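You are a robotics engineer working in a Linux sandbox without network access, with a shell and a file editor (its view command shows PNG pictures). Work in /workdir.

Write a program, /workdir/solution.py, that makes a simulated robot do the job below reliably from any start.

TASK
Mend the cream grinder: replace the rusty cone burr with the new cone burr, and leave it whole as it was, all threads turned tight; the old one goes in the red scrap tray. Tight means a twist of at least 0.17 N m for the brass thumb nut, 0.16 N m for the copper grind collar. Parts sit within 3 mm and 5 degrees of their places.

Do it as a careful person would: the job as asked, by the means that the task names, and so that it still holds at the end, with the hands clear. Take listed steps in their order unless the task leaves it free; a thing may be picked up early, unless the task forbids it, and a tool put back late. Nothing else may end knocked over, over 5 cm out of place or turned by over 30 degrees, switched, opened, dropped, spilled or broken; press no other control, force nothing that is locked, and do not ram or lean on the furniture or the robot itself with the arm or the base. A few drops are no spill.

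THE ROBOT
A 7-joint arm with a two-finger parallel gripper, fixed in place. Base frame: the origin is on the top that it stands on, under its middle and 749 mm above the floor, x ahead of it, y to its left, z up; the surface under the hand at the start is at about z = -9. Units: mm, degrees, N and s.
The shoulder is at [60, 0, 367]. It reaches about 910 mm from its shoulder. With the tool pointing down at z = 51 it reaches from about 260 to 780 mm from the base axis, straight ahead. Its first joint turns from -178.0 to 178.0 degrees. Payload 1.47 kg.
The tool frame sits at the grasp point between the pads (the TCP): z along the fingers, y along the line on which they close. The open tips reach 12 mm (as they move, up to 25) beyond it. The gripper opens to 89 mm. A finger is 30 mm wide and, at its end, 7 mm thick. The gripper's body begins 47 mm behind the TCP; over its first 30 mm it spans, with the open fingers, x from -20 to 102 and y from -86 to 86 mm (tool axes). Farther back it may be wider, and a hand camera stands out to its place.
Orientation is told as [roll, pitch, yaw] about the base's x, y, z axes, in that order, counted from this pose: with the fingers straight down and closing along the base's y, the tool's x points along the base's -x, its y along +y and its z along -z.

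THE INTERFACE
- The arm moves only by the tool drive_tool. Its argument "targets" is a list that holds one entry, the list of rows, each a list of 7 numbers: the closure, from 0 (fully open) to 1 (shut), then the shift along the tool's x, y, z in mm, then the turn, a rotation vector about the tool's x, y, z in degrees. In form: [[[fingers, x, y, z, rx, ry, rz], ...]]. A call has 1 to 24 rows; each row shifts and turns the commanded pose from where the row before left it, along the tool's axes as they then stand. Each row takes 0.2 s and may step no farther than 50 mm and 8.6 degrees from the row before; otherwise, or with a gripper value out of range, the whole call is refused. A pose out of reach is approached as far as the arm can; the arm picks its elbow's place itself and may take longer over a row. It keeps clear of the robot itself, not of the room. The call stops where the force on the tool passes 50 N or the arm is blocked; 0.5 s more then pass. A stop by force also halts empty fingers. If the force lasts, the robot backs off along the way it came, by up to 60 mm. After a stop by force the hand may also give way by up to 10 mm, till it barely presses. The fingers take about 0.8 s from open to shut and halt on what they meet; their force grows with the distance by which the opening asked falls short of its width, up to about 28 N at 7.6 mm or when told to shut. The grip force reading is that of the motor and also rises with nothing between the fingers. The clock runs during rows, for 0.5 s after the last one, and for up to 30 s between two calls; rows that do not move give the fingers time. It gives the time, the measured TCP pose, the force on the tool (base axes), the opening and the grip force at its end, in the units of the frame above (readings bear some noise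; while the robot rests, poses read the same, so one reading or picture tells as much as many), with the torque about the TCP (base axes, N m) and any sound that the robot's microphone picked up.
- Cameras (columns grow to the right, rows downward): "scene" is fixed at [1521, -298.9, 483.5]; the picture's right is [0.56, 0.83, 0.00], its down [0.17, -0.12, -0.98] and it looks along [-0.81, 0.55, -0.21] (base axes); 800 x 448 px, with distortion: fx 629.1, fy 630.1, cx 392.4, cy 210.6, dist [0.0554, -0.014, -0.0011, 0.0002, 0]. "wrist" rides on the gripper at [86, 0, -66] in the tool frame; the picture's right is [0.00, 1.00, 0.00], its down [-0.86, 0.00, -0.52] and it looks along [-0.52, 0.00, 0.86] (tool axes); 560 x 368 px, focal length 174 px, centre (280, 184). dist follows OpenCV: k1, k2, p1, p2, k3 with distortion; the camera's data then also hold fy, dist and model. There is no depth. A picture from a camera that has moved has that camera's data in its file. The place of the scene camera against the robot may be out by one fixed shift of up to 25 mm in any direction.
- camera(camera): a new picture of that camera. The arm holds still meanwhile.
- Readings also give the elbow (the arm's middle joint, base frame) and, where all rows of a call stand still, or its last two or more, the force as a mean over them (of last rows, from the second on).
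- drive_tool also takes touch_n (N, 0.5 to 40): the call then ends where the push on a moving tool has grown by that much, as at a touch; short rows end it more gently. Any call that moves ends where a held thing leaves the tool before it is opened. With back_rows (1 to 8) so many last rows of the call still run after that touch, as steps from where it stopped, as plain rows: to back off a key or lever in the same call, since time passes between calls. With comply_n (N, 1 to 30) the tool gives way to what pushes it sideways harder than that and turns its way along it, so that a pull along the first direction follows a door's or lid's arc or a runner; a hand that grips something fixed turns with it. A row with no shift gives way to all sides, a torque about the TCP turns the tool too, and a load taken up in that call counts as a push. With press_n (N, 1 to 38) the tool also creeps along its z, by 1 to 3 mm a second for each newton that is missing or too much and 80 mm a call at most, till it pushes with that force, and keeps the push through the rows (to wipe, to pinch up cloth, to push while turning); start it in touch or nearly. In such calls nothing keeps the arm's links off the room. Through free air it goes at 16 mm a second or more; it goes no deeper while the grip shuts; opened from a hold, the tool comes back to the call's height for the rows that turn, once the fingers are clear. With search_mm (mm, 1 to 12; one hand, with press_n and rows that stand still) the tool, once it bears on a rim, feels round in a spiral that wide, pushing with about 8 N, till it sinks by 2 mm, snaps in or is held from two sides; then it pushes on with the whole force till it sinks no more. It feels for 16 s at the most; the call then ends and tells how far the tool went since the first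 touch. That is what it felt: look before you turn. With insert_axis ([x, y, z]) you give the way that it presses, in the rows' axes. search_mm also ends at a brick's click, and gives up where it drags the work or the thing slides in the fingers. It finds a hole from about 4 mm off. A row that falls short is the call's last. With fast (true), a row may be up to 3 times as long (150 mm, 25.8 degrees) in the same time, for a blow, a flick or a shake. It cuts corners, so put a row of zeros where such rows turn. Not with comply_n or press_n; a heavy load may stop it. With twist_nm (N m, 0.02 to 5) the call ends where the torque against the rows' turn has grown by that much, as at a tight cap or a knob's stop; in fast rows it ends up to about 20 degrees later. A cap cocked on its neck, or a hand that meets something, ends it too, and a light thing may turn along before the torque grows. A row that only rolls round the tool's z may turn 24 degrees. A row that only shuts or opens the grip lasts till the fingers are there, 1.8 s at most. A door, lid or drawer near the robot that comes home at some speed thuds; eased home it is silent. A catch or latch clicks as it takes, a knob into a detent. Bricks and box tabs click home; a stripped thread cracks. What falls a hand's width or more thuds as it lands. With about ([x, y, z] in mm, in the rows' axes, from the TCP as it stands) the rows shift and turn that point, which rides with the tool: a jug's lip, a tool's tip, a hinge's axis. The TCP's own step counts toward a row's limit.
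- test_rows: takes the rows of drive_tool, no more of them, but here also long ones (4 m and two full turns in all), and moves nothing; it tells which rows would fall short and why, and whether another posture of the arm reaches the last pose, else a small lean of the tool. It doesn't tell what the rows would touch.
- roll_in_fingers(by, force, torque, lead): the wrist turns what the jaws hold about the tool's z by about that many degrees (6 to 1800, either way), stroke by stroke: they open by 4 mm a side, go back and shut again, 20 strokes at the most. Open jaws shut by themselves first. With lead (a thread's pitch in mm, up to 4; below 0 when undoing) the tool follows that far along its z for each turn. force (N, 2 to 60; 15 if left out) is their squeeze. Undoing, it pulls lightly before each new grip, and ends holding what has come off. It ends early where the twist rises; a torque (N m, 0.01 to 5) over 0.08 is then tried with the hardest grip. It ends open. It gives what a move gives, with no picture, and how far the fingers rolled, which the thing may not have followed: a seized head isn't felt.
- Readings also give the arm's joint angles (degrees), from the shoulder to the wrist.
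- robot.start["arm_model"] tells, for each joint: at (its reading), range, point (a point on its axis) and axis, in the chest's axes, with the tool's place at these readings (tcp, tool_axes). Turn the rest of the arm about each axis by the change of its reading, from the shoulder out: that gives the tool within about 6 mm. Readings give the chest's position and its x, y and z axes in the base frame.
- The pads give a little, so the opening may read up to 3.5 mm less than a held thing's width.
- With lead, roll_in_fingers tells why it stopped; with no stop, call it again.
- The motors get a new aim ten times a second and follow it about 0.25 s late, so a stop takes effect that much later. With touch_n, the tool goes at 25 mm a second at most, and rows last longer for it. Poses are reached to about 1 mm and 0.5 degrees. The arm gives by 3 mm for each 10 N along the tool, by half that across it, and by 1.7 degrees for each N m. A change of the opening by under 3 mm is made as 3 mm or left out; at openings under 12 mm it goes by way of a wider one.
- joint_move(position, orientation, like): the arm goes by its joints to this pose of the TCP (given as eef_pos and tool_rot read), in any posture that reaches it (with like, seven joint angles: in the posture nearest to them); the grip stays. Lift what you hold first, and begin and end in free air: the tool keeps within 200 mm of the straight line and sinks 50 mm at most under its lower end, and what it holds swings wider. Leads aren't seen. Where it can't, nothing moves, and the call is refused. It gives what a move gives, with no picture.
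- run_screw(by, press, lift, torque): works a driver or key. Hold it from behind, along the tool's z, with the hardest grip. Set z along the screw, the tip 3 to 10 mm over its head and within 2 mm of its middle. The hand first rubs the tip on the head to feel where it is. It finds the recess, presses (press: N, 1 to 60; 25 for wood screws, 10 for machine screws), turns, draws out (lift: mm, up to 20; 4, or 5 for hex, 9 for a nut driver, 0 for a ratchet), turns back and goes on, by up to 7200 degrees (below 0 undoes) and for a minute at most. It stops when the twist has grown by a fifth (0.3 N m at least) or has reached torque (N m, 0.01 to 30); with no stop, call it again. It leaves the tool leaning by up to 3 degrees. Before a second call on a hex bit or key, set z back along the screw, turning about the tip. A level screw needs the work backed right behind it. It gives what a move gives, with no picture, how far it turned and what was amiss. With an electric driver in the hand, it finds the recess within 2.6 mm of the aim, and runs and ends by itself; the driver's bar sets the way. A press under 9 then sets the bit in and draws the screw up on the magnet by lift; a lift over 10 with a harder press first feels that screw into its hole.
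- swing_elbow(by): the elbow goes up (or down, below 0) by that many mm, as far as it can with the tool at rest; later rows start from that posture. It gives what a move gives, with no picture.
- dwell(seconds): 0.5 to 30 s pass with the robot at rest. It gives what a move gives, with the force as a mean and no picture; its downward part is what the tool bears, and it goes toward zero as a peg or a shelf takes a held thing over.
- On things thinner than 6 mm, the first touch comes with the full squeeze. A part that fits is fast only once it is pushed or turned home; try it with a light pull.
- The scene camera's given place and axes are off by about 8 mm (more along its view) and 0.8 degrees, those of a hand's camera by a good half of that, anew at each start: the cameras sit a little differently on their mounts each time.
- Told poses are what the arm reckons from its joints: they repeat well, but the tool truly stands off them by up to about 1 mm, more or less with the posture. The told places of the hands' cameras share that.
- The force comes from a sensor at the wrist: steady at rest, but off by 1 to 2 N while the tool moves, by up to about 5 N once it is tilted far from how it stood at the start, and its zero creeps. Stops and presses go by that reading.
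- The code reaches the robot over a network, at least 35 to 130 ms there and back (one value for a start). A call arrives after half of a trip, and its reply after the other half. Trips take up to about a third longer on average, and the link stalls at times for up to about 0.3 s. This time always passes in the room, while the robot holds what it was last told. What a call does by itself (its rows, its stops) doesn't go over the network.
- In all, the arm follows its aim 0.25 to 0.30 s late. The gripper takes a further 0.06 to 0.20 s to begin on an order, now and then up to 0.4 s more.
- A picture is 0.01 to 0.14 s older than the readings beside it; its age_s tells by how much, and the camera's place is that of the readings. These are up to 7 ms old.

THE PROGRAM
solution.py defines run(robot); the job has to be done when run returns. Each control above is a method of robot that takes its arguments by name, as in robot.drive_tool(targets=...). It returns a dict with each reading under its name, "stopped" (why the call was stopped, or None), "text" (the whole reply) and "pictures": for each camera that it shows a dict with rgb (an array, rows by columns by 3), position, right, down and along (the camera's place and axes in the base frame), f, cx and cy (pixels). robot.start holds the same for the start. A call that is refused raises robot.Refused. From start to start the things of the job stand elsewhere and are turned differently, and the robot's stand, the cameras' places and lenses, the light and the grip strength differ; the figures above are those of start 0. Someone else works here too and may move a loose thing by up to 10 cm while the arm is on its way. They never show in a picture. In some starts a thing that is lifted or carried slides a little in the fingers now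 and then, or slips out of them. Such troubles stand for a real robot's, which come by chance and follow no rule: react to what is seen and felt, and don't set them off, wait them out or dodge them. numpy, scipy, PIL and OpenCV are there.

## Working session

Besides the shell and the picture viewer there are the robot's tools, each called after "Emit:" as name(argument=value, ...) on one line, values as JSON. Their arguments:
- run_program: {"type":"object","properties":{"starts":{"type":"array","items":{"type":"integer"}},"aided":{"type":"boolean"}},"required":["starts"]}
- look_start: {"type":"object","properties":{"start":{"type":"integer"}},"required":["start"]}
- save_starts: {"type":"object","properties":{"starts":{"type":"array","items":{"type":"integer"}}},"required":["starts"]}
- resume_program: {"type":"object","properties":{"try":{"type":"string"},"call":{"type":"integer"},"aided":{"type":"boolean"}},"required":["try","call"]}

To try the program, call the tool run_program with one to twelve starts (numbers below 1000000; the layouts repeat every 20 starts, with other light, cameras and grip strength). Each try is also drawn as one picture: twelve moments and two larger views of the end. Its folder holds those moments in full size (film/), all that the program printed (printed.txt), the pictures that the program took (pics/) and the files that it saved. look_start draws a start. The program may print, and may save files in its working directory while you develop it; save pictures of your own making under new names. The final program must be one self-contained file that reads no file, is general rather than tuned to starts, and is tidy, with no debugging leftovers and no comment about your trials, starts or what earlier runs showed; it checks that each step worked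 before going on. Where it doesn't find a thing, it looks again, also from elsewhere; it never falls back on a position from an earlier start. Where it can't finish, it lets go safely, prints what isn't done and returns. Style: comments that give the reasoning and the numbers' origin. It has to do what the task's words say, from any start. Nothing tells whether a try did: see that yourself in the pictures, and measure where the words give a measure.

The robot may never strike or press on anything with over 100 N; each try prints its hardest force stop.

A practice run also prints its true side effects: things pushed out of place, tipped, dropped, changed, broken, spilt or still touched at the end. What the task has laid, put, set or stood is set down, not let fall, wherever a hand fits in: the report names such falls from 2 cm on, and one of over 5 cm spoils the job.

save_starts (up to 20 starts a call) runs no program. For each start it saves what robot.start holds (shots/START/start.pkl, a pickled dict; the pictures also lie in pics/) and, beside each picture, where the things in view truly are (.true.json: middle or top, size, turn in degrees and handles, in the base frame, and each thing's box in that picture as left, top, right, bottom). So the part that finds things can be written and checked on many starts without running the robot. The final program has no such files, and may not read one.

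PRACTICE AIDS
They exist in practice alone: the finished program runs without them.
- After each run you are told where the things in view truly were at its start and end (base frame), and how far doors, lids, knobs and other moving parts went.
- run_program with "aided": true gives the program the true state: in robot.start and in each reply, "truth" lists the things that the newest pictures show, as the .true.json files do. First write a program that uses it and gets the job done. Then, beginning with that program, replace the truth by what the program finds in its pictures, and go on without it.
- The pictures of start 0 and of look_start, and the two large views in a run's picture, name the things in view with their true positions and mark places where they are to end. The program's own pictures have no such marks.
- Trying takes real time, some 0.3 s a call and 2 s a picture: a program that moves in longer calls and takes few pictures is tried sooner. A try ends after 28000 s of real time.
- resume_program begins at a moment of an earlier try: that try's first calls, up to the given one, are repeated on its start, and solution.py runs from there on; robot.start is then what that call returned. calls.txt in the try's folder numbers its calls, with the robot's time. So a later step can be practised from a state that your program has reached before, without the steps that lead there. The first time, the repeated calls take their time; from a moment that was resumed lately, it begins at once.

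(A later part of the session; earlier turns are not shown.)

```bash
cd /workdir/dev; cat src/30_things.py
```

```text
# ---------------------------------------------------------------- the parts and the table

@dataclass
class Colour:
    """Ranges of hue, saturation and brightness, taken against the grey of the table.

    Dividing by the table's colour removes the camera's cast and the light's strength.
    """
    hue: tuple = (-180, 180)
    saturation: tuple = (0, 1)
    brightness: tuple = (0, 99)

    def fits(self, rgb, grey):
        hsv = cv2.cvtColor((rgb / grey).astype(np.float32).reshape(-1, 1, 3), cv2.COLOR_RGB2HSV)
        hsv[..., 0] = wrap(hsv[..., 0])
        low, high = np.transpose([self.hue, self.saturation, self.brightness])
        return ((hsv >= low) & (hsv <= high)).all(-1).reshape(rgb.shape[:-1]).astype(np.float32)


TABLE_GREY = Colour(saturation=(0, 0.16), brightness=(0.55, 1.4))  # from shadow to sheen


@dataclass(eq=False)
class Part:
    name: str
    shape: Shape
    colour: Colour
    seat: float   # height of its foot over the table when it is in the grinder
    width: float  # where the fingers take it
    tips: float   # height of the fingertips over its foot when they do
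    steady: float = 30.0      # a tilt from which it safely drops back onto its foot
    lying: tuple = (90, 180)  # tilts at which it comes to rest if it falls over
    perches: tuple = ()       # heights at which it may ride on parts that have come down with it
    squash: float = 0.0       # how far it is squeezed, if it is too soft for the full grip
    pitch: float = 0.0        # of its thread, if it has one,
    thread: float = 0.0       # the length of that thread,
    tight: float = 0.0        # and the twist that the task asks for
    pieces: tuple = ()        # the loose parts that it is piled up from, if any
    slant: float = 0.0        # how far from the vertical the fingers come at it

    @property
    def gape(self):
        """The opening with which the fingers pass over it."""
        return min(self.width + 24, FULL_OPENING)

    def grip(self, pose, heading):
        """The tool's pose, as (p, axes), when the fingers hold the part standing upright at `pose`."""
        axes = hand(heading) @ rot(EY * self.slant)
        # Of slanted pads only the upper corners pass the axis; the rest stays off the parts above and below.
        tips = pose.foot + self.tips * UP - 4 * at_height(axes[:, 2], 0)
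        return tips - tip_reach(self.width - 2) * axes[:, 2], axes

    @cached_property
    def holds(self):
        """Ways for it to sit between the pads, as (cost, slant, pose in the tool's frame, width)."""
        shape, found = self.shape, []
        widest = shape.corners[shape.corners[:, 0] > shape.radius - 0.1, 1].mean()
        usual = (self.tips + shape.height) / 2 + 1
        for extra, height, width in ((0, usual, self.width), (40, widest, 2 * shape.radius)):
            tip = tip_reach(width)
            pad = lattice(np.linspace(-15, 15, 11), [width / 2 + 1.5], tip - np.arange(0, 40, 3))
            for slant in range(-180, 180, 5):
                axis = rot(EY * slant) @ -UP
                for off_middle, depth in ((0, 12), (0, 6), (5, 6), (-5, 6), (9.5, 5.5), (-9.5, 5.5)):
                    pose = Pose([off_middle, 0, tip - depth] - height * axis, axis)
                    if not shape.contains((pad - pose.foot) @ pose.frame()).any():  # nothing wider is in the way
                        found.append((extra + abs(off_middle) - depth, slant, pose, width))
        return found


BURR_FORM = ([[(4.2, 0), (15, 0), (15, 3), (10, 19), (10, 30), (4.2, 30)]],
             [(15, 0), (10.2, 30), (4.3, 30), (4.2, 0)])
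LID = Part("bellows lid",
           Shape([[(0, 0), (21, 0), (21, 6.6), (29, 6.6), (29, 13), (27.1, 16), (9, 16), (9, 27), (7.5, 29), (0, 29)]],
                 [(21, 0), (29, 6.6), (29, 13), (27.1, 16), (9, 27)]),
           Colour((20, 115), (0.07, 0.55), (0.8, 9)), seat=240, width=18, tips=18, steady=55,
           lying=(90, 144), perches=(35, 72))
BELLOWS = Part("bellows",
               Shape([[(21.8, 0), (25.3, 0), (25.3, 8), (29, 8), (29, 42), (21.8, 42)]],
                     [(21.8, 0), (25.3, 0), (29, 8), (29, 42), (21.8, 42)]),
               Colour(brightness=(0, 0.5)), seat=205, width=58, tips=21, perches=(37,), squash=5)
HOPPER = Part("dosing hopper",
              Shape([[(14.5, 0), (18, 0), (18, 9), (23.5, 9), (29, 20), (29, 45), (25.6, 45), (25.6, 23), (14.5, 10)]],
                    [(14.5, 0), (18, 0), (23.5, 9), (29, 45), (25.6, 45), (25.6, 23), (14.5, 10)]),
              Colour(saturation=(0, 0.4), brightness=(0.42, 99)), seat=168, width=58, tips=22, steady=20,
              lying=(52, 71, 90, 180))
COLLAR = Part("copper grind collar",
              Shape([[(26, 0), (29.3, 0), (29.3, 33), (28.7, 34), (20.4, 34), (19, 32), (19, 23), (26, 23)]],
                    [(26, 0), (29.3, 0), (28.7, 34), (20.4, 34), (19.1, 31.7)]),
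              Colour((5, 42), (0.42, 1)), seat=143, width=59, tips=12, steady=40, pitch=2, thread=6, tight=0.16)
RING = Part("ring burr",
            Shape([[(17, 0), (21.5, 0), (21.5, 22), (13.5, 22), (13.5, 14)]],
                  [(17, 0), (21.5, 0), (21.5, 22), (13.5, 22)]),
            Colour(saturation=(0, 0.6), brightness=(0, 0.68)), seat=144, width=43, tips=11.5, steady=40)
NUT = Part("brass thumb nut",
           Shape([[(3.3, 0), (11.7, 0), (11.7, 12.4), (3.3, 12.9)]],
                 [(3.3, 0), (11.7, 0.3), (11.6, 12.4), (3.3, 12.9)]),
           Colour((30, 75), (0.25, 1)), seat=172, width=23.5, tips=2, steady=40, lying=(90,),
           pitch=1, thread=6.2, tight=0.17)
RUSTY = Part("rusty cone burr", Shape(*BURR_FORM), Colour((5, 42), (0.42, 1), (0, 1.1)),
             seat=142, width=20, tips=19, lying=(100, 180))
NEW = Part("new cone burr", Shape(*BURR_FORM, fluted=True), Colour(brightness=(0.45, 99)),
           seat=142, width=20, tips=19, lying=(100, 180))
# The soft bellows is best left alone, so it rides on the hopper together with its lid. The pile is
# too tall to be reached over; at a slant of 50 degrees the lid stays 5 mm clear of the hand's body.
PILE = Part("hopper with its bellows and lid",
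            stacked([(piece.shape, piece.seat - HOPPER.seat) for piece in (HOPPER, BELLOWS, LID)]), Colour(),
            seat=168, width=58, tips=18, lying=(), pieces=(HOPPER, BELLOWS, LID), slant=50)
COVERING = (NUT, RING, COLLAR, PILE)  # what goes on after the cone burr, in order
RANK = {RUSTY: 0, NEW: 0, NUT: 1, RING: 2, COLLAR: 3, PILE: 4, HOPPER: 4, BELLOWS: 5, LID: 6}

# What stays on the grinder's top plate: the threaded neck, and the shaft on its hub.
NECK = Shape([[(16.8, 0), (26, 0), (26, 9.4), (25.6, 10), (23, 10), (23, 2), (16.8, 2)],
              [(0, 0), (4, 0), (4, 29), (3, 30), (3, 40), (0, 40)]],
             [(12.1, 0), (16.8, 2), (23, 10), (25.6, 10), (3, 39.6)])
PLATE_TOP, NECK_TOP = 142.0, 152.0  # of the grinder's body and of its neck, over the table
TAB_TOP = 7.0  # of the ring burr's tabs, over its foot
TRAY_SIZE, TRAY_RIM, TRAY_FLOOR = (140, 110), 25.0, 4.0
CARD_SIZE, CARD_TOP = (100, 80), 12.0
BASE_SIZE, BASE_AHEAD = (116, 162), 19.0  # the grinder's base, whose middle is ahead of the axis
RED = Colour((-15, 15), (0.55, 1), (0.5, 9))


def rectangle(size, height, middle=(0, 0)):
    """A level panel: its middle and its two half sides."""
    return np.array([(*middle, height), (size[0] / 2, 0, 0), (0, size[1] / 2, 0)], float)


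# The leaflet is a sheet, 420 mm wide and 265 mm high, that leans back from its lower edge.
LEAFLET_PANEL = np.array([(0, 76, 136), (210, 0, 0), (0, 76, 129)], float)

# Colour, panel, first step of the search, and the least score that counts as found.
PANELS = {"tray": (RED, rectangle(TRAY_SIZE, TRAY_RIM), 12, 0.55),
          "card": (Colour((24, 48), (0.35, 0.72), (0.8, 9)), rectangle(CARD_SIZE, CARD_TOP), 12, 0.55),
          "leaflet": (Colour(saturation=(0, 0.33), brightness=(1.25, 9)), LEAFLET_PANEL, 24, 0.4)}


def table_colour(views):
    """The table's grey: the bulk of the nearly colourless things under a high camera."""
    found = []
    for view in views:
        points = at_height(view.eye, 0) + lattice(np.arange(-360, 361, 12), np.arange(-360, 361, 12), [0])
        rgb = view.colours(points[view.sees(points)])
        found.append(rgb[(rgb.min(1) > 0.62 * rgb.max(1)) & (rgb.max(1) > 90) & (rgb[:, 0] > 0.97 * rgb[:, 1])])
    return np.median(np.vstack(found), 0)


def colour_share(part, pose, views, grey):
    """How much of what should be the part shows its colour."""
    rims = part.shape.surface(pose)
    points = rims + 0.25 * (pose.at(part.shape.height / 2) - rims)
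    rgb = np.vstack([view.colours(points)[view.sees(points)] for view in views])
    return float(part.colour.fits(rgb, grey).mean()) if len(rgb) else 0.0


def is_whole(part, pose, views, grey):
    """A pile has much the same outline without its lid, so the lid has to show by its colour."""
    return not part.pieces or colour_share(LID, Pose(pose.at(LID.seat - part.seat), pose.axis), views, grey) > 0.3


def promising(part, views, spots, near):
    """Those spots at which every view that shows them has enough edges for the part to be there."""
    middles = spots + part.shape.height / 2 * UP
    seen = np.array([view.sees(middles) for view in views])
    busy = np.array([sample(view.busyness(part.shape.radius, near), view.project(middles)) for view in views])
    return spots[seen.any(0) & ((busy > 0.05) | ~seen).all(0)]


def search_part(part, views, grey, spots, tilts=(0,), around=()):
    """Poses in which the part may rest on one of `spots`, best first, as (score, pose)."""
    shape, guesses = part.shape, []
    radii, rises = shape.corners[:, 0], shape.corners[:, 1] - shape.height / 2
    tiles = np.unique(np.floor(spots / [50, 50, 25]), axis=0, return_inverse=True)[1].ravel()
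    for tile in np.unique(tiles):  # within a tile the outline is much the same
        members = spots[tiles == tile]
        centre = members.mean(0)
        for tilt in np.radians(tilts):
            lift = (radii * np.sin(tilt) - rises * np.cos(tilt)).max()
            for yaw in np.linspace(0, 360, int(20 * np.sin(tilt)) + 1, endpoint=False):
                axis = np.sin(tilt) * compass(yaw) + np.cos(tilt) * UP
                pose = Pose(centre + lift * UP - shape.height / 2 * axis, axis)
                scores = shape.agreement(pose, views, members - centre, 1.0, around)
                pose = Pose(pose.foot + members[scores.argmax()] - centre, axis)
                guesses.append((scores.max() * min(1, 0.3 + colour_share(part, pose, views, grey)), pose))
    chosen, found = [], []
    for _, pose in sorted(guesses, key=lambda guess: -guess[0]):
        if len(chosen) < 12 and sum(level_distance(pose.foot, other.foot) < 30 for other in chosen) < 4:
            chosen.append(pose)
    for pose in chosen:
        pose = shape.refine(pose, views, np.diag([3, 3, 1.5]), 5 * pose.frame().T[:2], around, (3, 2, 1.5))
        score = shape.agreement(pose, views, around=around)[0] * min(1, 0.4 + colour_share(part, pose, views, grey))
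        # The grinder has circles of its own that fit the outline, but a part that is there would cover some.
        found.append((score - 0.8 * sum(shape.shows_through(pose, views, *other) for other in around), pose))
    return sorted(found, key=lambda result: -result[0])


def place_panel(views, maps, panel, spots, margin, half_turn=False):
    """Where a rectangle is that `maps` mark inside its border but not outside: (score, origin, yaw)."""
    ticks = np.linspace(-0.85, 0.85, 6)
    border = np.vstack([lattice(ticks, [-1, 1]), lattice([-1, 1], ticks)])
    fields = [np.dstack([marks * view.open, view.open]) for view, marks in zip(views, maps)]

    def marked(origins, yaw, outset):
        points = panel[0] + border @ (panel[1:] + outset * unit(panel[1:]))
        points = origins[:, None] + points @ rot(UP * yaw).T
        total = sum(sample(field, view.project(points)) for view, field in zip(views, fields)).sum(1)
        return total[:, 0] / np.maximum(total[:, 1], 0.7 * len(border))

    yaws, turn = np.arange(0, 180 if half_turn else 360, 10.0), 10.0
    for _ in range(4):
        scores = np.array([marked(spots, yaw, -margin) - marked(spots, yaw, margin) for yaw in yaws])
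        rows, columns = np.nonzero(scores > scores.max() - 0.01)
        middle = len(rows) // 2
        score, origin, yaw = scores.max(), spots[columns[middle]], yaws[rows[middle]]
        steps = np.linspace(-1, 1, 7)
        if len(spots) > 1:
            spots = origin + margin * lattice(steps, steps, [0])
        yaws, turn, margin = yaw + turn * steps, turn / 2, max(margin / 2, 4)
    return score, origin, yaw


class Bench:
    """What is where: the table, the things on it, the grinder and its parts."""

    CELL = 6.0

    def __init__(self, views, axis):
        self.z = axis[2]  # of the table's top
        self.grey = table_colour(views)
        self.axis = axis  # where the grinder's axis meets the table
        self.yaw = self.grinder_yaw(views)
        self.fitted = dict.fromkeys((RUSTY, *COVERING), 0.0)  # part: how far it stands over its seat
        self.loose = {}   # part: pose, for those that lie about
        self.lost = {}    # part: where it last was, for those that have to be looked for
        self.spent = []   # places at which setting a part down has failed
        self.panels = {}  # name: (origin, yaw), for tray, card and leaflet
        ticks = np.arange(-700, 701, self.CELL)
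        self.cells = (axis + lattice(ticks, ticks, [0])).reshape(len(ticks), len(ticks), 3)
        self.views = []
        self.take_in(views)

    def grinder_yaw(self, views):
        not_table = [1 - TABLE_GREY.fits(view.rgb, self.grey) for view in views]
        return place_panel(views, not_table, rectangle(BASE_SIZE, 8, (0, -BASE_AHEAD)), self.axis[None], 10)[2]

    def refine_yaw(self, view):
        """The straight edges of the top plate give the grinder's turn to half a degree."""
        yaws = self.yaw + np.arange(-25, 25, 0.25)
        outward = compass(yaws[:, None] + np.arange(0, 360, 90))[:, None, :, None]
        along = np.cross(UP, outward)
        edges = outward * np.arange(41, 52, 0.3)[:, None, None, None] + along * np.linspace(-40, 40, 27)[:, None]
        scores = view.follows(self.axis + PLATE_TOP * UP + edges, along).mean(-1).max(1).mean(1)
        if scores.max() > 0.5:
            self.yaw = yaws[scores.argmax()]

    def find_panel(self, name, views):
        """Note where the tray, the card or the leaflet is. False if these views do not show it."""
        colour, panel, margin, least = PANELS[name]
        maps = [ndimage.grey_closing(colour.fits(view.rgb, self.grey), 7) for view in views]  # fills in print
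        stride = int(margin / self.CELL)
        spots = self.cells[::stride, ::stride].reshape(-1, 3)
        spots = spots[sum(sample(marks, view.project(spots)) for view, marks in zip(views, maps)) > 0.5]
        if len(spots) < 2:
            return False
        score, origin, yaw = place_panel(views, maps, panel, spots, margin, name != "leaflet")
        if score > least:
            self.panels[name] = origin, yaw
        return score > least

    def take_in(self, views):
        """Map the bare table, and look for the panels that are still missing."""
        self.views += views
        bare = sum(view.sees(self.cells) * TABLE_GREY.fits(view.colours(self.cells), self.grey)
                   for view in self.views)
        patches = ndimage.label(ndimage.binary_opening(bare > 0))[0]
        self.bare = patches == np.bincount(patches[patches > 0]).argmax()
        outline = cv2.convexHull(np.argwhere(self.bare)[:, ::-1].astype(np.int32))
        self.table_top = cv2.fillConvexPoly(np.zeros(self.bare.shape, np.uint8), outline, 1) > 0
        for name in PANELS:
            if name not in self.panels:
                self.find_panel(name, self.views)

    def leaflet_points(self):
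        origin, yaw = self.panels["leaflet"]
        points = LEAFLET_PANEL[0] + lattice(*[np.linspace(-1, 1, 15)] * 2) @ LEAFLET_PANEL[1:]
        return origin + points @ rot(UP * yaw).T

    def lookup(self, grid, x, y):
        first = self.cells[0, 0]
        return sample(grid.astype(np.float32), np.stack([y - first[1], x - first[0]], -1) / self.CELL)

    def seat(self, part):
        return Pose.upright(self.axis + part.seat * UP)

    def may_be_fitted(self, part):
        """Whether all that belongs under a part is on the grinder, or is lost along with it."""
        return sum(RANK[other] < RANK[part] for other in (*self.fitted, *self.lost)) == RANK[part] >= len(self.fitted)

    def lose(self, part, near):
        self.forget(part)
        self.lost[part] = near

    def forget(self, part):
        for record in (self.fitted, self.loose, self.lost):
            record.pop(part, None)

    def note(self, part, pose):
        """Record where a part has been seen, which may be back on the grinder."""
        self.forget(part)
        rise = part.shape.surface(pose)[:, 2].max() - self.seat(part).at(part.shape.height)[2]
        if level_distance(pose.foot, self.axis) < 3 and pose.tilt < 5 and -3 < rise < part.thread + 3:
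            self.fitted[part] = float(np.clip(rise, 0, part.thread))
            for other in [other for other in self.lost if other in PILE.pieces and RANK[other] < RANK[part]]:
                self.note(other, self.seat(other))  # nothing else could be holding it up
        else:
            self.loose[part] = pose

    def stack(self):
        """The neck and the parts that are now on it, as one shape standing on the top plate."""
        pieces = [(part.shape, part.seat + rise - PLATE_TOP) for part, rise in self.fitted.items()]
        return stacked([(NECK, 0), *pieces]), Pose.upright(self.axis + PLATE_TOP * UP)

    def stack_top(self):
        return self.z + PLATE_TOP + self.stack()[0].height

    def body_points(self):
        return self.axis + lattice([-45, 45], [-45, 45], [25, PLATE_TOP]) @ rot(UP * self.yaw).T

    def base_corners(self, height):
        signs = np.array([(1, 1, 1), (1, 1, -1), (1, -1, -1), (1, -1, 1)])
        return self.axis + signs @ rectangle(BASE_SIZE, height, (0, -BASE_AHEAD)) @ rot(UP * self.yaw).T

    def known_heights(self, without=None):
        """A height map of the things whose shape and place are known."""
        heights, z = HeightMap(self.z), self.z
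        heights.add_box((0, 40), 0, (280, 340), 105)  # the robot's own plate,
        heights.add_post(SHOULDER, 70, 430)           # its column
        heights.add_post((-100, 170), 45, 2000)       # and its mast
        heights.add_box(self.axis - BASE_AHEAD * compass(self.yaw + 90), self.yaw, BASE_SIZE, z + 14)
        heights.add_box(self.axis - 30 * compass(self.yaw + 90), self.yaw, (36, 90), z + 125)  # the spout
        heights.add_box(self.axis, self.yaw, (98, 98), z + PLATE_TOP)
        heights.add_post(self.axis, NECK.radius, z + NECK_TOP)
        heights.add_post(self.axis, 3, z + PLATE_TOP + NECK.height)
        for part, rise in self.fitted.items():
            if part is not without:
                radius = part.shape.radius if part is LID else part.width / 2
                heights.add_post(self.axis, radius, z + part.seat + rise + part.shape.height)
        if "tray" in self.panels:
            u, v = heights.local(*self.panels["tray"])
            outside = np.maximum(abs(u) - TRAY_SIZE[0] / 2, abs(v) - TRAY_SIZE[1] / 2)
            heights.add(outside < 3, z + np.where(outside > -10, TRAY_RIM, TRAY_FLOOR))
        if "card" in self.panels:
            heights.add_box(*self.panels["card"], CARD_SIZE, z + CARD_TOP)
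            heights.add_post(self.panels["card"][0], 5, z + 2 * CARD_TOP)  # its peg
        if "leaflet" in self.panels:
            u, v = heights.local(*self.panels["leaflet"])
            heights.add((abs(u) < 212) & (abs(v - 97) < 99), z + np.minimum(267, 10 + 1.7 * v))
        for part, pose in self.loose.items():
            if part is not without:
                points, middle = part.shape.surface(pose), pose.at(part.shape.height / 2)
                heights.add_post(middle, level_distance(points, middle).max(), points[:, 2].max())
        return heights

    def clutter(self, heights):
        """The cells of a height map where something unknown, such as cloth, covers the table."""
        known = ndimage.binary_dilation(heights.top > self.z + 1, iterations=4)
        covered = (self.lookup(self.table_top & ~self.bare, heights.x, heights.y) > 0.5) & ~known
        return cv2.morphologyEx(covered.astype(np.uint8), cv2.MORPH_OPEN, np.ones((15, 15), np.uint8)) > 0

    def heights(self, without=None):
        """A height map of all that the arm has to keep clear of, with safe guesses for the unknown."""
        heights = self.known_heights(without)
        clutter = ndimage.binary_dilation(self.clutter(heights), iterations=3)
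        if without in self.loose:  # round a part that lies there, the fingers feel their way
            clutter &= np.hypot(*heights.local(self.loose[without].foot, 0)) > without.shape.radius + 55
        heights.add(clutter, self.z + 70)
        off_table = self.lookup(self.table_top, heights.x, heights.y) < 0.5
        beyond = cv2.distanceTransform(off_table.astype(np.uint8), cv2.DIST_L2, 5) * heights.CELL
        heights.add(beyond > 45, self.z + 200)   # a counter may stand beside the table,
        heights.add(beyond > 170, self.z + 900)  # and anything at all on that
        for part, near in self.lost.items():
            piled = RANK[part] >= RANK[PILE]
            if piled:  # the pieces may still stand on one another there
                heights.add_post(near, PILE.shape.radius, min(near[2], self.z + PILE.shape.height))
            if piled or level_distance(near, self.axis) < 120:  # it may be perched on the grinder
                heights.add_post(self.axis, 55, max(self.stack_top(), self.z + part.seat) + part.shape.height + 20)
        return heights

    def supports(self, near, radius):
        """Spots about a point on which a part may rest, and those from which it may lean on a step."""
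        heights = self.known_heights()
        steps = np.arange(-radius, radius + 0.1, 3.0)
        spots = at_height(near, 0) + lattice(steps, steps, [0])
        spots = spots[self.lookup(self.table_top, *spots.T[:2]) > 0.5]
        highest, lowest, step = (heights.lookup(grid, spots)[:, None] for grid in (
            heights.widened(4), ndimage.minimum_filter(heights.top, 7), heights.widened(28)))
        on_cloth = spots[heights.lookup(self.clutter(heights), spots)]
        leaning = (spots + lowest * UP)[(step - lowest > 4).ravel()]
        cushioned = [on_cloth + (self.z + depth) * UP for depth in (12, 24)]
        return np.vstack([spots + highest * UP, leaning, *cushioned]), leaning

    def free_spots(self, room, elbow_room, near, without=None):
        """Bare places in easy reach, `room` from anything and `elbow_room` from what is tall, nearest first."""
        heights = self.heights(without)
        tops = heights.lookup(heights.top, self.cells) - self.z
        good = ndimage.distance_transform_edt(self.bare & (tops < 1)) * self.CELL > room
        good &= ndimage.distance_transform_edt(tops < 80) * self.CELL > elbow_room
        good &= abs(level_distance(self.cells, SHOULDER) - 470) < 150
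        for spot in self.spent:
            good &= level_distance(self.cells, spot) > 60
        spots, spaced = self.cells[good], []
        while len(spots):
            past_mast = np.maximum((spots - SHOULDER) @ compass(MAST_SIDE + 90), 0) * (spots[:, 1] > 0)
            spaced.append(spots[(level_distance(spots, near) + 10 * past_mast).argmin()])
            spots = spots[level_distance(spots, spaced[-1]) > 50]
        return spaced
```

```bash
cd /workdir/dev; cat trace.py; cat x_drop3.py; ls; cat ed.py
```

```text
# ======== development harness (not part of the final program) ========
import pickle as _pk, time as _time, inspect as _insp, functools as _ft, traceback as _tb
_L = open('log.txt', 'w'); _S = dict(depth=0, n=0, calls=0, truth={}, job=None)
def _f(x):
    if isinstance(x, Part): return x.name.split()[-1] if x not in (NEW, RUSTY, RING, PILE) else 'pile' if x is PILE else x.name.split()[0]
    if isinstance(x, Pose): return f'P({_f(x.foot)} t{x.tilt:.1f}@{bearing(x.axis):.0f})'
    if isinstance(x, View): return f"V{x.picture.get('n', 0)}"
    if isinstance(x, Shape): return 'S'
    if isinstance(x, np.ndarray):
        if x.shape == (3, 3): h, l = heading_and_lean(x); return f'H({h:.1f} l{l[0]:.1f},{l[1]:.1f})'
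        return '[' + ' '.join(f'{v:.1f}' for v in x) + ']' if x.ndim == 1 and len(x) < 9 else f'A{x.shape}'
    if isinstance(x, (float, np.floating)): return f'{x:.2f}'
    if isinstance(x, (list, tuple)): return '(' + ', '.join(_f(v) for v in x[:4]) + (f' ..{len(x)}' if len(x) > 4 else '') + ')'
    if callable(x): return getattr(x, '__name__', 'fn')
    return str(x)
def log(*a): print(' ' * _S['depth'] + ' '.join(_f(x) for x in a), file=_L, flush=True)
def _wrap(cls, name, quiet):
    fn = getattr(cls, name)
    @_ft.wraps(fn)
    def w(self, *a, **k):
        if isinstance(self, Lookout): _S['job'] = self
        if not quiet: log('>' + name, *a)
        _S['depth'] += 1; t = _time.process_time()
        try: r = fn(self, *a, **k)
        except Exception as e:
            _S['depth'] -= 1
            if not getattr(e, 'logged', 0): log('!!' + name, repr(e)); e.logged = 1
            raise
        _S['depth'] -= 1; t = _time.process_time() - t
        if name in ('sight_held', 'shut_on'): log('=' + name, self.in_hand, r, self.arm.squeeze)
        elif name == 'sight_grinder': log('=' + name, r, self.bench.axis, self.bench.yaw)
        elif name == 'sits_right': log('=sits_right', r)
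        elif name == 'survey': log('=survey', self.mount, self.bench.axis, self.bench.yaw, *[(k, *v) for k, v in self.bench.panels.items()])
        elif quiet: log('=' + name, *a[:quiet - 1], '->', r, f'{t:.0f}s' if t > 2 else '')
        return r
    setattr(cls, name, w)
for _c in (Lookout, Handler, Mender):
    for _n, _v in list(vars(_c).items()):
        if _insp.isfunction(_v) and _n not in ('__init__', 'look', 'hull', 'planner', 'check_hold', 'travel', 'grip_point', 'placings', 'grasps', 'slot_heading', 'heading_for', 'held_pose', 'shifts', 'plan_shift', 'is_handy', 'take_fitted', 'look_at', 'look_round', 'persist', 'mend', 'hover', 'take', 'lower', 'let_go', 'lift_clear', 'allow_for_slide', 'follow', 'sides', 'grips', 'sides_for', 'peer_under'):
            _wrap(_c, _n, {'fit_upright': 1, 'resting_places': 2, 'spot_lid': 1, 'tab_bearing': 1, 'plan_shift': 1, 'sight_held': 1, 'sight_grinder': 1, 'shut_on': 1, 'comes_away': 1, 'sits_right': 2, 'in_tray': 1}.get(_n, 0))
_wrap(Bench, 'find_panel', 2)
class _Proxy:
    def __init__(s, r): s.r = r; s.start = r.start; s.Refused = r.Refused; s.note(r.start); _pk.dump(r.start, open('start.pkl', 'wb'))
    def note(s, o):
        for t in o.get('truth', []):
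            if 'centre' in t: _S['truth'][t['name']] = t
    def __getattr__(s, name):
        def call(**k):
            o = getattr(s.r, name)(**k); s.note(o); _S['calls'] += 1; j = _S['job']
            if name == 'camera':
                P = o['pictures'][k['camera']]; _S['n'] += 1; P['n'] = _S['n']
                tag = [f.function for f in _insp.stack()[1:] if f.function not in ('w', 'look', 'call', 'look_at', 'look_round', 'peer_under', '<listcomp>', '<genexpr>')][0]
                b = j.bench
                _pk.dump(dict(P, p=j.arm.p, R=j.arm.axes, opening=j.arm.opening, truth=dict(_S['truth']), mount=j.mount, held=j.held and j.held.name, in_hand=j.held and (j.in_hand.foot, j.in_hand.axis),
                              bench=b and dict(axis=b.axis, yaw=b.yaw, grey=b.grey, fitted={x.name: v for x, v in b.fitted.items()}, lost={x.name: v for x, v in b.lost.items()}, loose={x.name: (v.foot, v.axis) for x, v in b.loose.items()}, panels=dict(b.panels))), open(f"p{_S['n']:03d}_{tag}.pkl", 'wb'))
                log(f"#{_S['calls']} pic {_S['n']} {tag}")
            elif name == 'test_rows':
                if o['text'].startswith('would') or _S['calls'] < 25: log(f"#{_S['calls']} test", o['text'][:120])
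            elif 'eef_pos' in o:
                R = Rotation.from_euler('xyz', o['tool_rot'], degrees=True).as_matrix() @ FINGERS_DOWN; rows = np.array(k.get('targets', [[[0] * 7]])[0], float)
                st = (o['stopped'] or '').replace('stopped in ', '').split(';')[0].replace('the force on the tool changed by as much as was asked', 'touch').replace('the torque grew by the amount asked', 'twist')
                extra = [l for l in o['text'].split('\n') if any(w in l for w in ('sound', 'hear', 'click', 'crack', 'thud', 'first touch', 'short'))]
                t = j and j.held and _S['truth'].get((j.held.pieces or [j.held])[0].name)
                log(f"#{_S['calls']} t{o['clock']:.0f} {len(rows)}r d{_f(rows[:, 1:4].sum(0))} rz{rows[:, 6].sum():.0f}", *[f'{a}={_f(v)}' for a, v in k.items() if a not in ('targets', 'like', 'position', 'orientation')], '|', np.array(o['eef_pos']), R,
                    'F', np.array(o.get('mean force', o['ft_force'])), f"T{o['torque'][2]:.2f} o{o['opening']:.1f}", st, *extra, f"true{t['centre']} tilt{t['tilt']}" if t else '', f"yaw{t['yaw']:.0f}" if t and j.held.pitch else '', 'q' + str([int(v) for v in o['joint angles']]) if abs(o['joint angles'][2]) > 50 or j and j.held is PILE and len(rows) > 8 and not k.get('touch_n') or 'short' in st else '')
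            return o
        return call
_run = run
def run(robot):
    try: _run(_Proxy(robot))
    except Exception: log(_tb.format_exc()); raise

_offer = Mender.offer; _D = {}
def _drop_offer(self, part):
    home = _offer(self, part); arm = self.arm
    if 'rng' not in _D:
        _D['rng'] = r = np.random.default_rng(int(abs(sum(self.robot.start['eef_pos'])) * 10)); _D['n'] = [NEW, (NUT, RING, COLLAR)[r.integers(3)]]
    if part in _D['n']:
        _D['n'].remove(part); r = _D['rng']
        arm.move(arm.aim + r.uniform() ** 2 * 25 * compass(r.uniform(0, 360)) - r.uniform(0, 15) * UP, pace=10); arm.fingers(arm.opening + 7); arm.move(arm.aim + 25 * UP); arm.fingers(0); self.look()
        t = _S['truth'][part.name]; print('DROP', part.name, np.rint(t['centre'] - self.bench.axis), t['tilt'])
        arm.stopped = 'left the tool'; self.check_hold()
    return home
Mender.offer = _drop_offer
base.py
build.sh
burrset.py
core.py
core_old.py
ctx.sh
data.py
e1.py
e2.py
e3.py
e4.py
e5.py
e6.py
e7.py
ed.py
final_046.py
final_049.py
lg.py
mounts.pkl
shapes0.py
sheet.py
src
src_v1
src_v2
src_v3
src_v4
src_v5
src_v6
t_8.py
t_burr.py
t_cal.py
t_dbg.py
t_far.py
t_find.py
t_find2.py
t_held.py
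t_held2.py
t_leaf.py
t_leaf2.py
t_lid.py
t_mos.py
t_neck.py
t_park.py
t_plan.py
t_plate.py
t_reg.py
t_rim.py
t_scan.py
t_scan2.py
t_seat.py
t_seat2.py
t_slides.py
t_st.py
t_stand.py
t_tab.py
trace.py
util.py
x_bel.py
x_bel2.py
x_burr.py
x_drop.py
x_drop2.py
x_drop3.py
x_droppile.py
x_droppile2.py
x_el.py
x_end.py
x_extra.py
x_mast.py
x_pile.py
x_rel.py
x_stop.py
x_test.py
import glob
def sub(old,new,count=1):
    hits=[f for f in sorted(glob.glob('/workdir/dev/src/*.py')) if old in open(f).read()]
    assert len(hits)==1 and open(hits[0]).read().count(old)==count,(hits,old[:70])
    s=open(hits[0]).read(); open(hits[0],'w').write(s.replace(old,new))
def span(a,b,new):
    """Replace from the text a up to (not including) the text b (None: end of file)."""
    hits=[f for f in sorted(glob.glob('/workdir/dev/src/*.py')) if a in open(f).read()]
    assert len(hits)==1 and open(hits[0]).read().count(a)==1,(hits,a)
    s=open(hits[0]).read(); i=s.index(a); j=s.index(b,i+1) if b else len(s)
    open(hits[0],'w').write(s[:i]+new+s[j:])
```

```bash
cd /workdir/runs; ls | tail -3; ls 054* | head -20; d=$(ls -d 054*/*80* | head -1); echo $d; grep -n '!!' $d/log.txt | head; 
```

```text
054_start92
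054_start94
054_start99
054_start79:
calls.txt
film
film.png
log.txt
p001_turn_overhead.pkl
p002_turn_overhead.pkl
p003_turn_overhead.pkl
p004_survey.pkl
p005_survey.pkl
p006_survey.pkl
p007_survey.pkl
p008_find.pkl
p009_find.pkl
p010_find.pkl
p011_examine.pkl
p012_examine.pkl
p013_examine.pkl
p014_over_grinder.pkl
p015_park.pkl
054_start79/p080_examine.pklgrep: 054_start79/p080_examine.pkl/log.txt: Not a directory
```

```bash
cd /workdir/dev; cat data.py; cat t_far.py
```

```text
import glob,pickle,types,numpy as np,cv2
from PIL import Image
import core
def rundir(i):
    return sorted(glob.glob(f'/workdir/runs/0[01][019]_start{i}'))[-1]
def load(f): return pickle.load(open(f,'rb'))
def pics(i,tag): return [load(f) for f in sorted(glob.glob(rundir(i)+f'/p*_{tag}.pkl'))]
def view(P,mount=np.zeros(6)):
    return core.View(P,mount,types.SimpleNamespace(p=np.array(P['p']),axes=P['R'],opening=P['opening']))
def crop(v,c,half,zoom,pts=(),label='',mask=False):
    c=np.rint(v.project(np.array(c,float))).astype(int); im=v.rgb*(0.6+0.4*v.open[...,None]) if mask else v.rgb
    im=np.pad(im.astype(np.uint8),((400,400),(400,400),(0,0))); c=np.clip(c,-200,[760,560])
    im=im[c[1]+400-half:c[1]+400+half,c[0]+400-half:c[0]+400+half]
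    im=cv2.resize(im,None,fx=zoom,fy=zoom,interpolation=cv2.INTER_CUBIC)
    for P,col in zip(pts,[(0,255,0),(255,0,255),(0,128,255),(255,255,0)]):
        for u in (v.project(P)-c+half+0.5)*zoom-0.5: cv2.circle(im,tuple(np.rint(u).astype(int).tolist()),0 if zoom<5 else 1,col,-1)
    if label: cv2.putText(im,label,(3,14),0,0.45,(0,0,0),3); cv2.putText(im,label,(3,14),0,0.45,(255,255,0),1)
    return im
def grid(ims,c,out='/workdir/v/s.png'):
    ims=list(ims)
    while len(ims)%c: ims.append(ims[0]*0)
    Image.fromarray(np.vstack([np.hstack(ims[i:i+c]) for i in range(0,len(ims),c)])).save(out)
np.set_printoptions(precision=2,suppress=True,linewidth=200)
PARTS={p.name:p for p in (core.LID,core.BELLOWS,core.HOPPER,core.COLLAR,core.RING,core.NUT,core.RUSTY,core.NEW,core.PILE)}
def rp(run,pat): return [load(f) for f in sorted(glob.glob(sorted(glob.glob(f'/workdir/runs/*{run}'))[-1]+f'/p{pat}.pkl'))]
def pn(run,n): return rp(run,f'{n:03d}_*')[0]
def V(P): return view(P,P['mount'])
def bench_of(P):
    b=core.Bench.__new__(core.Bench); B=P['bench']; b.axis=B['axis']; b.z=b.axis[2]; b.yaw=B['yaw']; b.grey=B['grey']; b.fitted={PARTS[n]:(B['fitted'][n] if isinstance(B['fitted'],dict) else 0.) for n in B['fitted']}; b.lost={PARTS[n]:v for n,v in B.get('lost',{}).items()}
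    b.loose={PARTS[n]:core.Pose(*v) for n,v in B['loose'].items()}; b.panels=B['panels']; return b
def held_of(P): return PARTS[P['held']],core.Pose(*P['in_hand']).carried_by(P['p'],P['R'])
def job_at(run,n):
    """A Mender in the state of picture n of a run."""
    d=sorted(glob.glob(f'/workdir/runs/*{run}'))[-1]; P=pn(run,n); j=core.Mender(types.SimpleNamespace(start=load(d+'/start.pkl'))); j.mount=P['mount']
    S=rp(run,'*turn_overhead')[-3:]+rp(run,'*survey'); b=bench_of(P); j.bench=core.Bench([view(Q,j.mount) for Q in S],b.axis)
    for k in ('fitted','loose','panels','yaw','lost'): setattr(j.bench,k,getattr(b,k))
    put(j,P['p'],P['R']); j.arm.opening=P['opening']
    if P['held']: j.held=PARTS[P['held']]; j.in_hand=core.Pose(*P['in_hand'])
    return j
def put(j,p,R): a=j.arm; a.p=a.aim=p; a.axes=a.aim_axes=R; a.q=a.chain.elbow_up(p,R)
def hmap(j,half=140):
    H=j.bench.heights(); c=((j.bench.axis[:2]+1200)/4).astype(int)
    return cv2.applyColorMap(np.sqrt(np.clip(H.top-j.bench.z,0,255)*255).astype(np.uint8)[c[1]-half:c[1]+half,c[0]-half:c[0]+half],cv2.COLORMAP_JET)[::-1,:,::-1]
import os; os.environ['OMP_NUM_THREADS']='1'; os.environ['OPENBLAS_NUM_THREADS']='1'
from core import *; from data import *; import glob,pickle,types,sys,time
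cv2.setNumThreads(1)
RUN={0:'045_start60',1:'045_start61',2:'043_start62',3:'045_start63',4:'043_start64',5:'045_start65',6:'043_start66',7:'045_start67',8:'043_start68',9:'045_start69',10:'045_start70',11:'045_start71',12:'045_start72',13:'050_start113',14:'045_start74',15:'045_start75',16:'044_start76',17:'043_start57',18:'043_start58',19:'050_start119'}
def mk(i):
    d=f'../runs/{RUN.get(i,i)}/'; st=load(d+'start.pkl')
    Ps=[load(f) for f in sorted(glob.glob(d+'p*turn_overhead.pkl'))[-3:]+sorted(glob.glob(d+'p*survey.pkl'))]
    F=load(sorted(glob.glob(d+'p*_find.pkl'))[0]); j=Mender(types.SimpleNamespace(start=st)); j.mount=F['mount']
    j.bench=Bench([view(P,F['mount']) for P in Ps],F['bench']['axis']); j.bench.panels=F['bench']['panels']
    X=load(sorted(glob.glob(d+'p*_examine.pkl'))[2]); B=X['truth']['new cone burr']
    m=[l for l in open(d+'log.txt') if '=resting_places new' in l][1]; yaw=float(re.search(r'@(-?\d+)',m).group(1))
    return j,np.array(B['centre'],float),B['tilt'],yaw
def plan(j):
    n=0
    for part,pose,p,R,w,pl in j.plan_shift(NEW):
        n+=1; top=at_height(SHOULDER+400*compass(azimuth(p)),395); put(j,top,hand(azimuth(p))); j.arm.opening=89; P=j.planner(); hull=j.hull(w+18)
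        for rise in 2*part.shape.radius+np.array([5,25,70]):
            if P.allows(p+rise*UP,R,hull) and P.route(p+rise*UP,R,hull):
                end=abs(R[:,1]@pose.axis)>0.7
                return f"{'E' if end else 'a'}{angle_between(R[:,2],-UP):.0f}/{pose.seen_from(p,R).carried_by(*pl).tilt:.0f}"
    return f'NONE{n}'
if __name__=='__main__':
    far=float(sys.argv[1]); bare=int(sys.argv[2]); N=int(sys.argv[3])
    for i in map(int,sys.argv[4:]):
        j,c,tilt,yaw=mk(i); rng=np.random.default_rng(i); out=[]; t0=time.time()
        if bare: j.bench.fitted={}
        for k in range(N):
            while True:
                cc=c+rng.normal(0,[1.2,1.2,0.6]); yy=yaw+rng.normal(0,3); tt=tilt+rng.normal(0,2)*(tilt>0)
                if not far: break
                cc=at_height(c+far*np.sqrt(rng.random())*compass(rng.random()*360),j.bench.z+12.3); yy=rng.random()*360; tt=100
                H=j.bench.heights(NEW)
                if H.lookup(H.widened(20),cc)<j.bench.z+1 and j.bench.lookup(j.bench.table_top,cc[:1],cc[1:2])[0]>0.5 and level_distance(cc,SHOULDER)<790: break
            a=np.sin(np.radians(tt))*compass(yy)+np.cos(np.radians(tt))*UP; j.bench.loose[NEW]=Pose(cc-15*a,a)
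            r='handy' if j.is_handy(NEW) else plan(j)
            out.append(r+(f'(d{level_distance(cc,SHOULDER):.0f} y{wrap(yy-azimuth(cc)):.0f})' if 'NONE' in r and far else '')); del j.bench.loose[NEW]
        print(i,int(level_distance(c,SHOULDER)),tilt,int(wrap(yaw-azimuth(c))),'|',' '.join(out),f'{(time.time()-t0)/N:.0f}s',flush=True)
```

```bash
cd /workdir/runs; d=054_start80; n=$(grep -n '>shift' $d/log.txt | head -1 | cut -d: -f1); sed -n "$((n-3)),$((n+60))p" $d/log.txt | cut -c1-260; grep -n '=survey' $d/log.txt
```

```text
    #34 t85 18r d[1.4 21.2 -0.2] rz-115 | [525.2 438.5 73.1] H(159.6 l0.0,-0.2) F [0.0 0.0 -0.3] T0.01 o88.8    
    #35 pic 13 examine
    =resting_places new -> ((0.49, P([525.6 448.8 4.7] t98.3@-162)), (0.29, P([524.6 449.5 5.0] t101.2@-149)), (0.27, P([526.3 441.0 4.9] t99.3@179)), (0.23, P([522.8 457.4 5.4] t98.4@-164)) ..22) 4s
  >shift new
   #37 t100 22r d[19.6 -20.5 14.1] rz140 | [498.3 439.7 58.2] H(17.8 l-5.1,16.0) F [0.3 -0.2 -0.4] T-0.01 o37.6    
   #38 t102 6r d[8.4 -0.1 27.9] rz0 touch_n=4.00 | [498.3 439.8 29.0] H(17.8 l-5.1,15.9) F [0.5 0.0 -0.2] T0.00 o37.6    
   #39 t103 4r d[1.8 -0.2 5.7] rz0 touch_n=3.00 | [498.0 440.1 22.9] H(17.8 l-5.1,15.9) F [0.3 0.1 0.0] T0.02 o37.6    
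    #40 t105 4r d[0.0 0.0 0.0] rz0 | [498.0 440.0 22.9] H(17.8 l-5.1,15.9) F [0.1 0.0 -0.1] T0.01 o19.5    
   =shut_on P([32.9 0.0 9.1] t65.0@-180) None 28.10
   #41 t106 3r d[-7.4 -0.0 -24.7] rz0 | [497.8 439.9 49.1] H(17.8 l-5.1,16.0) F [0.1 -0.3 -1.4] T0.00 o19.5  true[512.0, 444.0, 29.0] tilt100  
   >set_down [233.1 500.8 22.3] H(9.4 l-1.6,9.9)
    #43 t112 22r d[-237.4 -121.9 55.4] rz8 | [232.7 500.1 49.7] H(9.6 l-1.7,10.0) F [0.2 -0.1 -1.0] T0.01 o19.5  true[249.0, 503.0, 31.0] tilt107  
    #44 t113 5r d[4.1 -0.2 22.4] rz0 touch_n=4.00 | [232.5 500.7 27.1] H(9.6 l-1.7,10.0) F [0.2 -0.2 -0.8] T0.00 o19.5  true[249.0, 504.0, 9.0] tilt107  
    #45 t115 16r d[5.0 -0.0 24.5] rz0 touch_n=3.00 | [233.0 501.4 22.6] H(9.6 l-1.7,10.0) F [0.2 0.1 -0.4] T0.00 o19.5 row 6: touch true[250.0, 504.0, 4.0] tilt107  
    #46 t117 4r d[0.0 0.0 0.0] rz0 | [232.2 500.7 22.8] H(9.6 l-1.7,10.0) F [0.2 -0.1 -0.2] T0.00 o54.1    
    #47 t118 3r d[-6.1 0.0 -34.5] rz0 | [232.7 501.1 57.7] H(9.6 l-1.7,10.0) F [0.1 -0.2 -0.4] T-0.01 o54.1    
   >examine new [249.1 504.1 3.7]
    #49 t121 11r d[-3.7 2.5 -15.7] rz53 | [233.1 500.4 73.4] H(-45.6 l11.2,-4.5) F [0.3 -0.3 -0.5] T0.02 o88.8    
    #50 pic 14 examine
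    #52 t126 18r d[4.8 4.4 -0.9] rz-114 | [244.1 490.0 72.9] H(69.4 l-0.1,0.0) F [0.0 -0.3 -0.3] T0.01 o88.8    
    #53 pic 15 examine
    #55 t130 16r d[-5.8 11.1 1.1] rz-114 | [258.6 491.5 73.2] H(-175.5 l11.3,-4.4) F [-0.3 -0.3 -0.6] T0.00 o88.8    
    #56 pic 16 examine
    =resting_places new -> ((0.39, P([263.6 505.8 3.8] t96.9@-172)), (0.39, P([263.5 506.1 3.9] t97.1@-169)), (0.29, P([265.2 505.6 3.7] t100.9@-173)), (0.23, P([228.7 499.0 2.9] t93.9@15)) ..12) 
  >find new
  >shift new
   >right_elbow [230.6 501.3 56.2] H(7.7 l6.3,-46.4)
    #57 t135 9r d[59.2 -73.6 -334.1] rz3 | [189.6 378.1 395.4] H(-178.9 l-0.0,0.2) F [0.0 0.0 -0.3] T0.01 o88.8    
    #58 t140 1r d[0.0 0.0 0.0] rz0 | [189.2 378.5 395.1] H(7.7 l6.5,-46.3) F [-0.4 0.0 -0.4] T0.00 o88.8    
   #60 t142 10r d[-207.8 -115.8 273.8] rz-0 | [231.2 501.2 56.0] H(7.7 l6.4,-46.4) F [-0.6 0.0 -0.6] T0.01 o38.0    
   #61 t144 6r d[-21.2 -0.1 19.6] rz-0 touch_n=4.00 | [230.9 501.4 27.4] H(7.6 l6.3,-46.3) F [-0.4 0.0 -0.4] T0.00 o38.0    
   #62 t146 4r d[-4.6 0.1 3.9] rz-0 touch_n=3.00 | [231.1 501.5 21.4] H(7.7 l6.4,-46.3) F [-0.4 -0.2 -0.4] T0.02 o38.0    
    #63 t147 4r d[0.0 0.0 0.0] rz0 | [230.8 502.3 22.3] H(7.7 l6.4,-46.4) F [-0.8 0.2 1.4] T0.02 o19.1    
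   =shut_on P([9.7 0.0 35.9] t129.8@-180) None 27.00
   #64 t149 3r d[18.8 -0.0 -17.6] rz-0 | [230.9 501.0 47.6] H(7.7 l6.4,-46.3) F [-0.2 -0.1 -0.6] T0.00 o0.0 row 3: the held thing left the tool true[245.0, 502.0, 3.0] tilt100  
  !!shift Trouble('the new cone burr slipped out of the fingers')
>fetch new
 >make_handy new
  >find new
   >right_elbow [220.1 511.4 175.3] H(-43.8 l0.0,-0.0)
    #65 t152 10r d[95.8 110.2 -329.2] rz-1 | [179.2 381.0 394.7] H(9.2 l-0.1,-0.1) F [-0.1 -0.4 -0.1] T0.01 o0.0    
    #66 t154 1r d[0.0 0.0 0.0] rz0 | [179.6 381.4 394.7] H(-43.8 l-0.1,0.1) F [-0.2 -0.1 0.1] T0.01 o0.0    
   #68 t156 7r d[-60.6 -121.8 219.6] rz0 | [219.8 511.3 174.6] H(-43.8 l-0.1,-0.2) F [-0.1 -0.5 -0.1] T0.01 o88.8    
   #69 pic 17 find
   #71 t160 16r d[1.5 21.1 -0.2] rz-115 | [226.1 486.6 175.6] H(71.3 l0.0,-0.0) F [-0.1 0.0 -0.2] T0.00 o88.8    
   #72 pic 18 find
   #74 t164 16r d[1.4 21.1 0.1] rz-115 | [246.4 502.9 175.4] H(-173.9 l0.1,0.0) F [0.0 -0.4 0.0] T-0.01 o88.8    
   #75 pic 19 find
   =resting_places new -> ((0.39, P([238.0 582.4 4.2] t84.1@124)), (0.35, P([235.9 579.9 12.4] t84.2@125)), (0.33, P([260.0 503.1 6.2] t103.2@-175)), (0.33, P([258.8 504.2 4.7] t96.8@-171)) ..31) 27s
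   >examine new [229.5 594.8 5.7]
    #77 t193 4r d[-10.1 93.9 69.7] rz-3 | [244.1 597.1 105.2] H(-171.0 l-0.0,0.1) F [0.2 0.1 -0.2] T0.00 o88.8    
    #78 pic 20 examine
    #80 t197 16r d[1.4 -21.0 -0.2] rz115 | [225.2 580.4 105.7] H(73.9 l0.2,0.1) F [-0.1 -0.3 -0.5] T0.01 o88.8    
    #81 pic 21 examine
    #83 t201 16r d[1.4 -21.1 0.0] rz115 | [218.2 604.9 105.8] H(-40.8 l0.1,0.0) F [-0.2 -0.3 -0.1] T0.00 o88.8    
    #84 pic 22 examine
    =resting_places new -> ((0.28, P([239.8 589.1 17.1] t103.0@129)), (0.25, P([192.2 605.7 3.4] t99.9@-28)), (0.23, P([192.1 605.8 3.5] t99.7@-31)), (0.22, P([236.7 584.2 5.0] t96.5@125)) ..12) 3s
   >examine new [245.5 501.8 2.8]
    #86 t205 4r d[80.9 72.3 26.2] rz4 | [230.2 498.7 72.6] H(-45.4 l11.1,-4.3) F [-0.4 -0.4 -0.3] T0.00 o88.8    
    #87 pic 23 examine
    #89 t209 18r d[4.6 4.6 -0.8] rz-114 | [240.9 488.0 73.1] H(69.7 l-0.4,-0.0) F [0.1 -0.4 -0.3] T0.00 o88.8    
    #90 pic 24 examine
    #92 t213 16r d[-5.8 10.9 1.5] rz-114 | [255.5 489.2 72.9] H(-175.3 l11.1,-3.8) F [-0.3 -0.4 -0.3] T0.01 o88.8    
    #93 pic 25 examine
27:=survey [3.0 -2.2 5.6 0.0 0.3 0.1] [420.9 315.5 -9.7] 14.17 (tray, [137.6 394.8 -9.7], 29.17) (card, [600.9 428.1 -9.7], 7.50) (leaflet, [656.9 551.5 -9.7], 5.83)
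```

```bash
cd /workdir/runs; d=054_start80; n=$(grep -n '>shift' $d/log.txt | head -1 | cut -d: -f1); sed -n "$((n+61)),$((n+110))p" $d/log.txt | cut -c1-300
```

```text
    =resting_places new -> ((0.38, P([259.3 503.7 4.6] t99.0@-173)), (0.36, P([258.4 503.9 6.0] t102.5@-171)), (0.31, P([259.2 499.8 5.2] t101.9@178)), (0.28, P([256.6 503.6 4.7] t96.4@-167)) ..12) 
  >shift new
   >right_elbow [225.7 499.8 55.8] H(6.7 l5.7,-48.6)
    #94 t218 9r d[59.6 -70.0 -334.3] rz3 | [185.6 379.6 395.5] H(-178.2 l0.1,-0.2) F [0.1 -0.3 -0.2] T0.00 o88.8    
    #95 t223 1r d[0.0 0.0 0.0] rz0 | [185.5 380.0 394.9] H(6.7 l5.6,-48.4) F [-0.1 -0.1 -0.7] T0.01 o88.8    
   #97 t226 10r d[-220.4 -114.5 263.3] rz-0 | [226.2 499.9 55.7] H(6.7 l5.7,-48.7) F [-0.3 0.1 -0.6] T-0.01 o38.3    
   #98 t228 6r d[-22.0 0.0 18.9] rz-0 touch_n=4.00 | [225.6 499.1 26.6] H(6.7 l5.7,-48.8) F [-0.5 0.1 -0.4] T0.00 o38.3    
   #99 t229 4r d[-4.4 -0.6 4.1] rz-0 touch_n=3.00 | [225.6 500.1 20.5] H(6.8 l5.7,-48.7) F [-0.4 0.0 -0.5] T0.00 o38.3    
    #100 t231 4r d[0.0 0.0 0.0] rz0 | [225.4 500.6 21.2] H(6.7 l5.8,-48.7) F [-0.8 0.3 0.8] T0.02 o19.1    
   =shut_on P([10.3 0.0 36.0] t130.0@-180) None 28.00
   #101 t232 3r d[19.1 0.0 -16.6] rz-0 | [225.7 499.8 45.7] H(6.8 l5.7,-48.7) F [-0.2 0.0 -1.6] T0.01 o19.1  true[247.0, 503.0, 27.0] tilt100  
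   >set_down [264.3 497.7 29.6] H(-20.6 l12.3,32.8)
    #103 t236 16r d[67.7 -1.4 1.7] rz25 | [264.4 498.1 57.5] H(-20.5 l12.1,32.6) F [0.3 -0.1 -1.0] T0.00 o19.1  true[249.0, 504.0, 34.0] tilt16  
    #104 t238 5r d[13.2 0.1 18.8] rz0 touch_n=4.00 | [260.7 502.9 43.2] H(-20.2 l12.6,32.9) F [0.2 0.0 -1.4] T0.01 o19.1 row 5: the arm was blocked (forearm on something outside) true[246.0, 509.0, 20.0] tilt16  
    #105 t239 5r d[-23.1 -0.3 -32.7] rz0 | [262.2 501.9 82.5] H(-20.3 l12.6,32.9) F [0.2 -0.3 -1.8] T-0.01 o19.1  true[247.0, 508.0, 59.0] tilt16  
   !!set_down OutOfReach('the arm does not get that far down')
>fetch new
 >park
 !!park OutOfReach('there is no room to put the new cone burr')
>fetch new
 >park
 !!park OutOfReach('there is no room to put the new cone burr')
>withdraw
 >park
 !!park OutOfReach('there is no room to put the new cone burr')
 #106 t242 11r d[30.5 0.5 43.2] rz0 touch_n=4.00 | [260.5 506.6 34.1] H(-19.8 l12.9,32.8) F [0.5 -0.4 -1.2] T-0.01 o19.1  true[245.0, 513.0, 11.0] tilt16  
 #107 t244 24r d[22.4 3.5 29.4] rz0 touch_n=3.00 | [259.3 509.3 32.7] H(-19.4 l12.9,32.9) F [0.2 -0.4 -1.4] T-0.03 o19.1 row 5: touch true[244.0, 516.0, 9.0] tilt16  
 #108 t246 4r d[0.0 0.0 0.0] rz0 | [259.5 509.4 33.3] H(-19.3 l13.1,32.8) F [0.4 -0.4 -0.8] T-0.06 o88.8    
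 #109 t248 4r d[-25.9 -0.4 -36.8] rz0 | [260.3 506.9 76.9] H(-19.5 l13.0,32.9) F [0.5 -0.3 -0.7] T-0.01 o88.8    
 #111 t251 12r d[-8.9 187.1 -346.5] rz-57 | [421.5 314.0 393.9] H(41.4 l0.5,0.2) F [0.3 0.1 -0.3] T0.00 o88.8    
```

```bash
cd /workdir/runs; d=054_start80; sed -n '100,106p' $d/calls.txt | cut -c1-400; cat ../dev/x_el.py; cat $d/printed.txt | head; grep -l 'blocked' 0[45]*/log.txt | head -30; grep -h 'blocked' 0[45]*/log.txt | grep -o 'blocked ([^)]*)' | sort | uniq -c
```

```text
100 230.7 s drive_tool
101 232.0 s drive_tool
102 232.1 s test_rows
103 235.9 s drive_tool
104 237.6 s drive_tool
105 239.2 s drive_tool
106 242.5 s drive_tool

def run(robot):
    arm=Arm(robot); print(arm.q, arm.p, robot.start['elbow'])
    for by in (400, 400):
        o=robot.swing_elbow(by=by); arm.read(o); print(arm.q, arm.p, o['elbow'], o['clock'], o['stopped'], o['text'].split('\n')[0][:200], arm.opening)
    print(arm.chain.elbow_up(arm.p, arm.axes))
    print(robot.test_rows(targets=[[[1,0,0,600,0,0,0]]])['text'][:600])
    print(robot.drive_tool(targets=[[[1,30,0,-30,0,0,0]]*20])['text'][:500])
Trying again: the new cone burr slipped out of the fingers.
Trying again: the arm does not get that far down.
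Trying again: there is no room to put the new cone burr.
Giving up: there is no room to put the new cone burr.
Not done: find the new cone burr; take off the hopper with its bellows and lid; take off the copper grind collar; take off the ring burr; take off the brass thumb nut; put the rusty cone burr in the scrap tray; fit the new cone burr; fit the brass thumb nut; fit the ring burr; fit the copper grind collar; fit the hopper with its bellows and lid; see that the rusty cone burr is still in the tray.
041_start13/log.txt
042_start13/log.txt
054_start80/log.txt
      4 blocked (arm near the robot's body)
      1 blocked (forearm on something outside)
```

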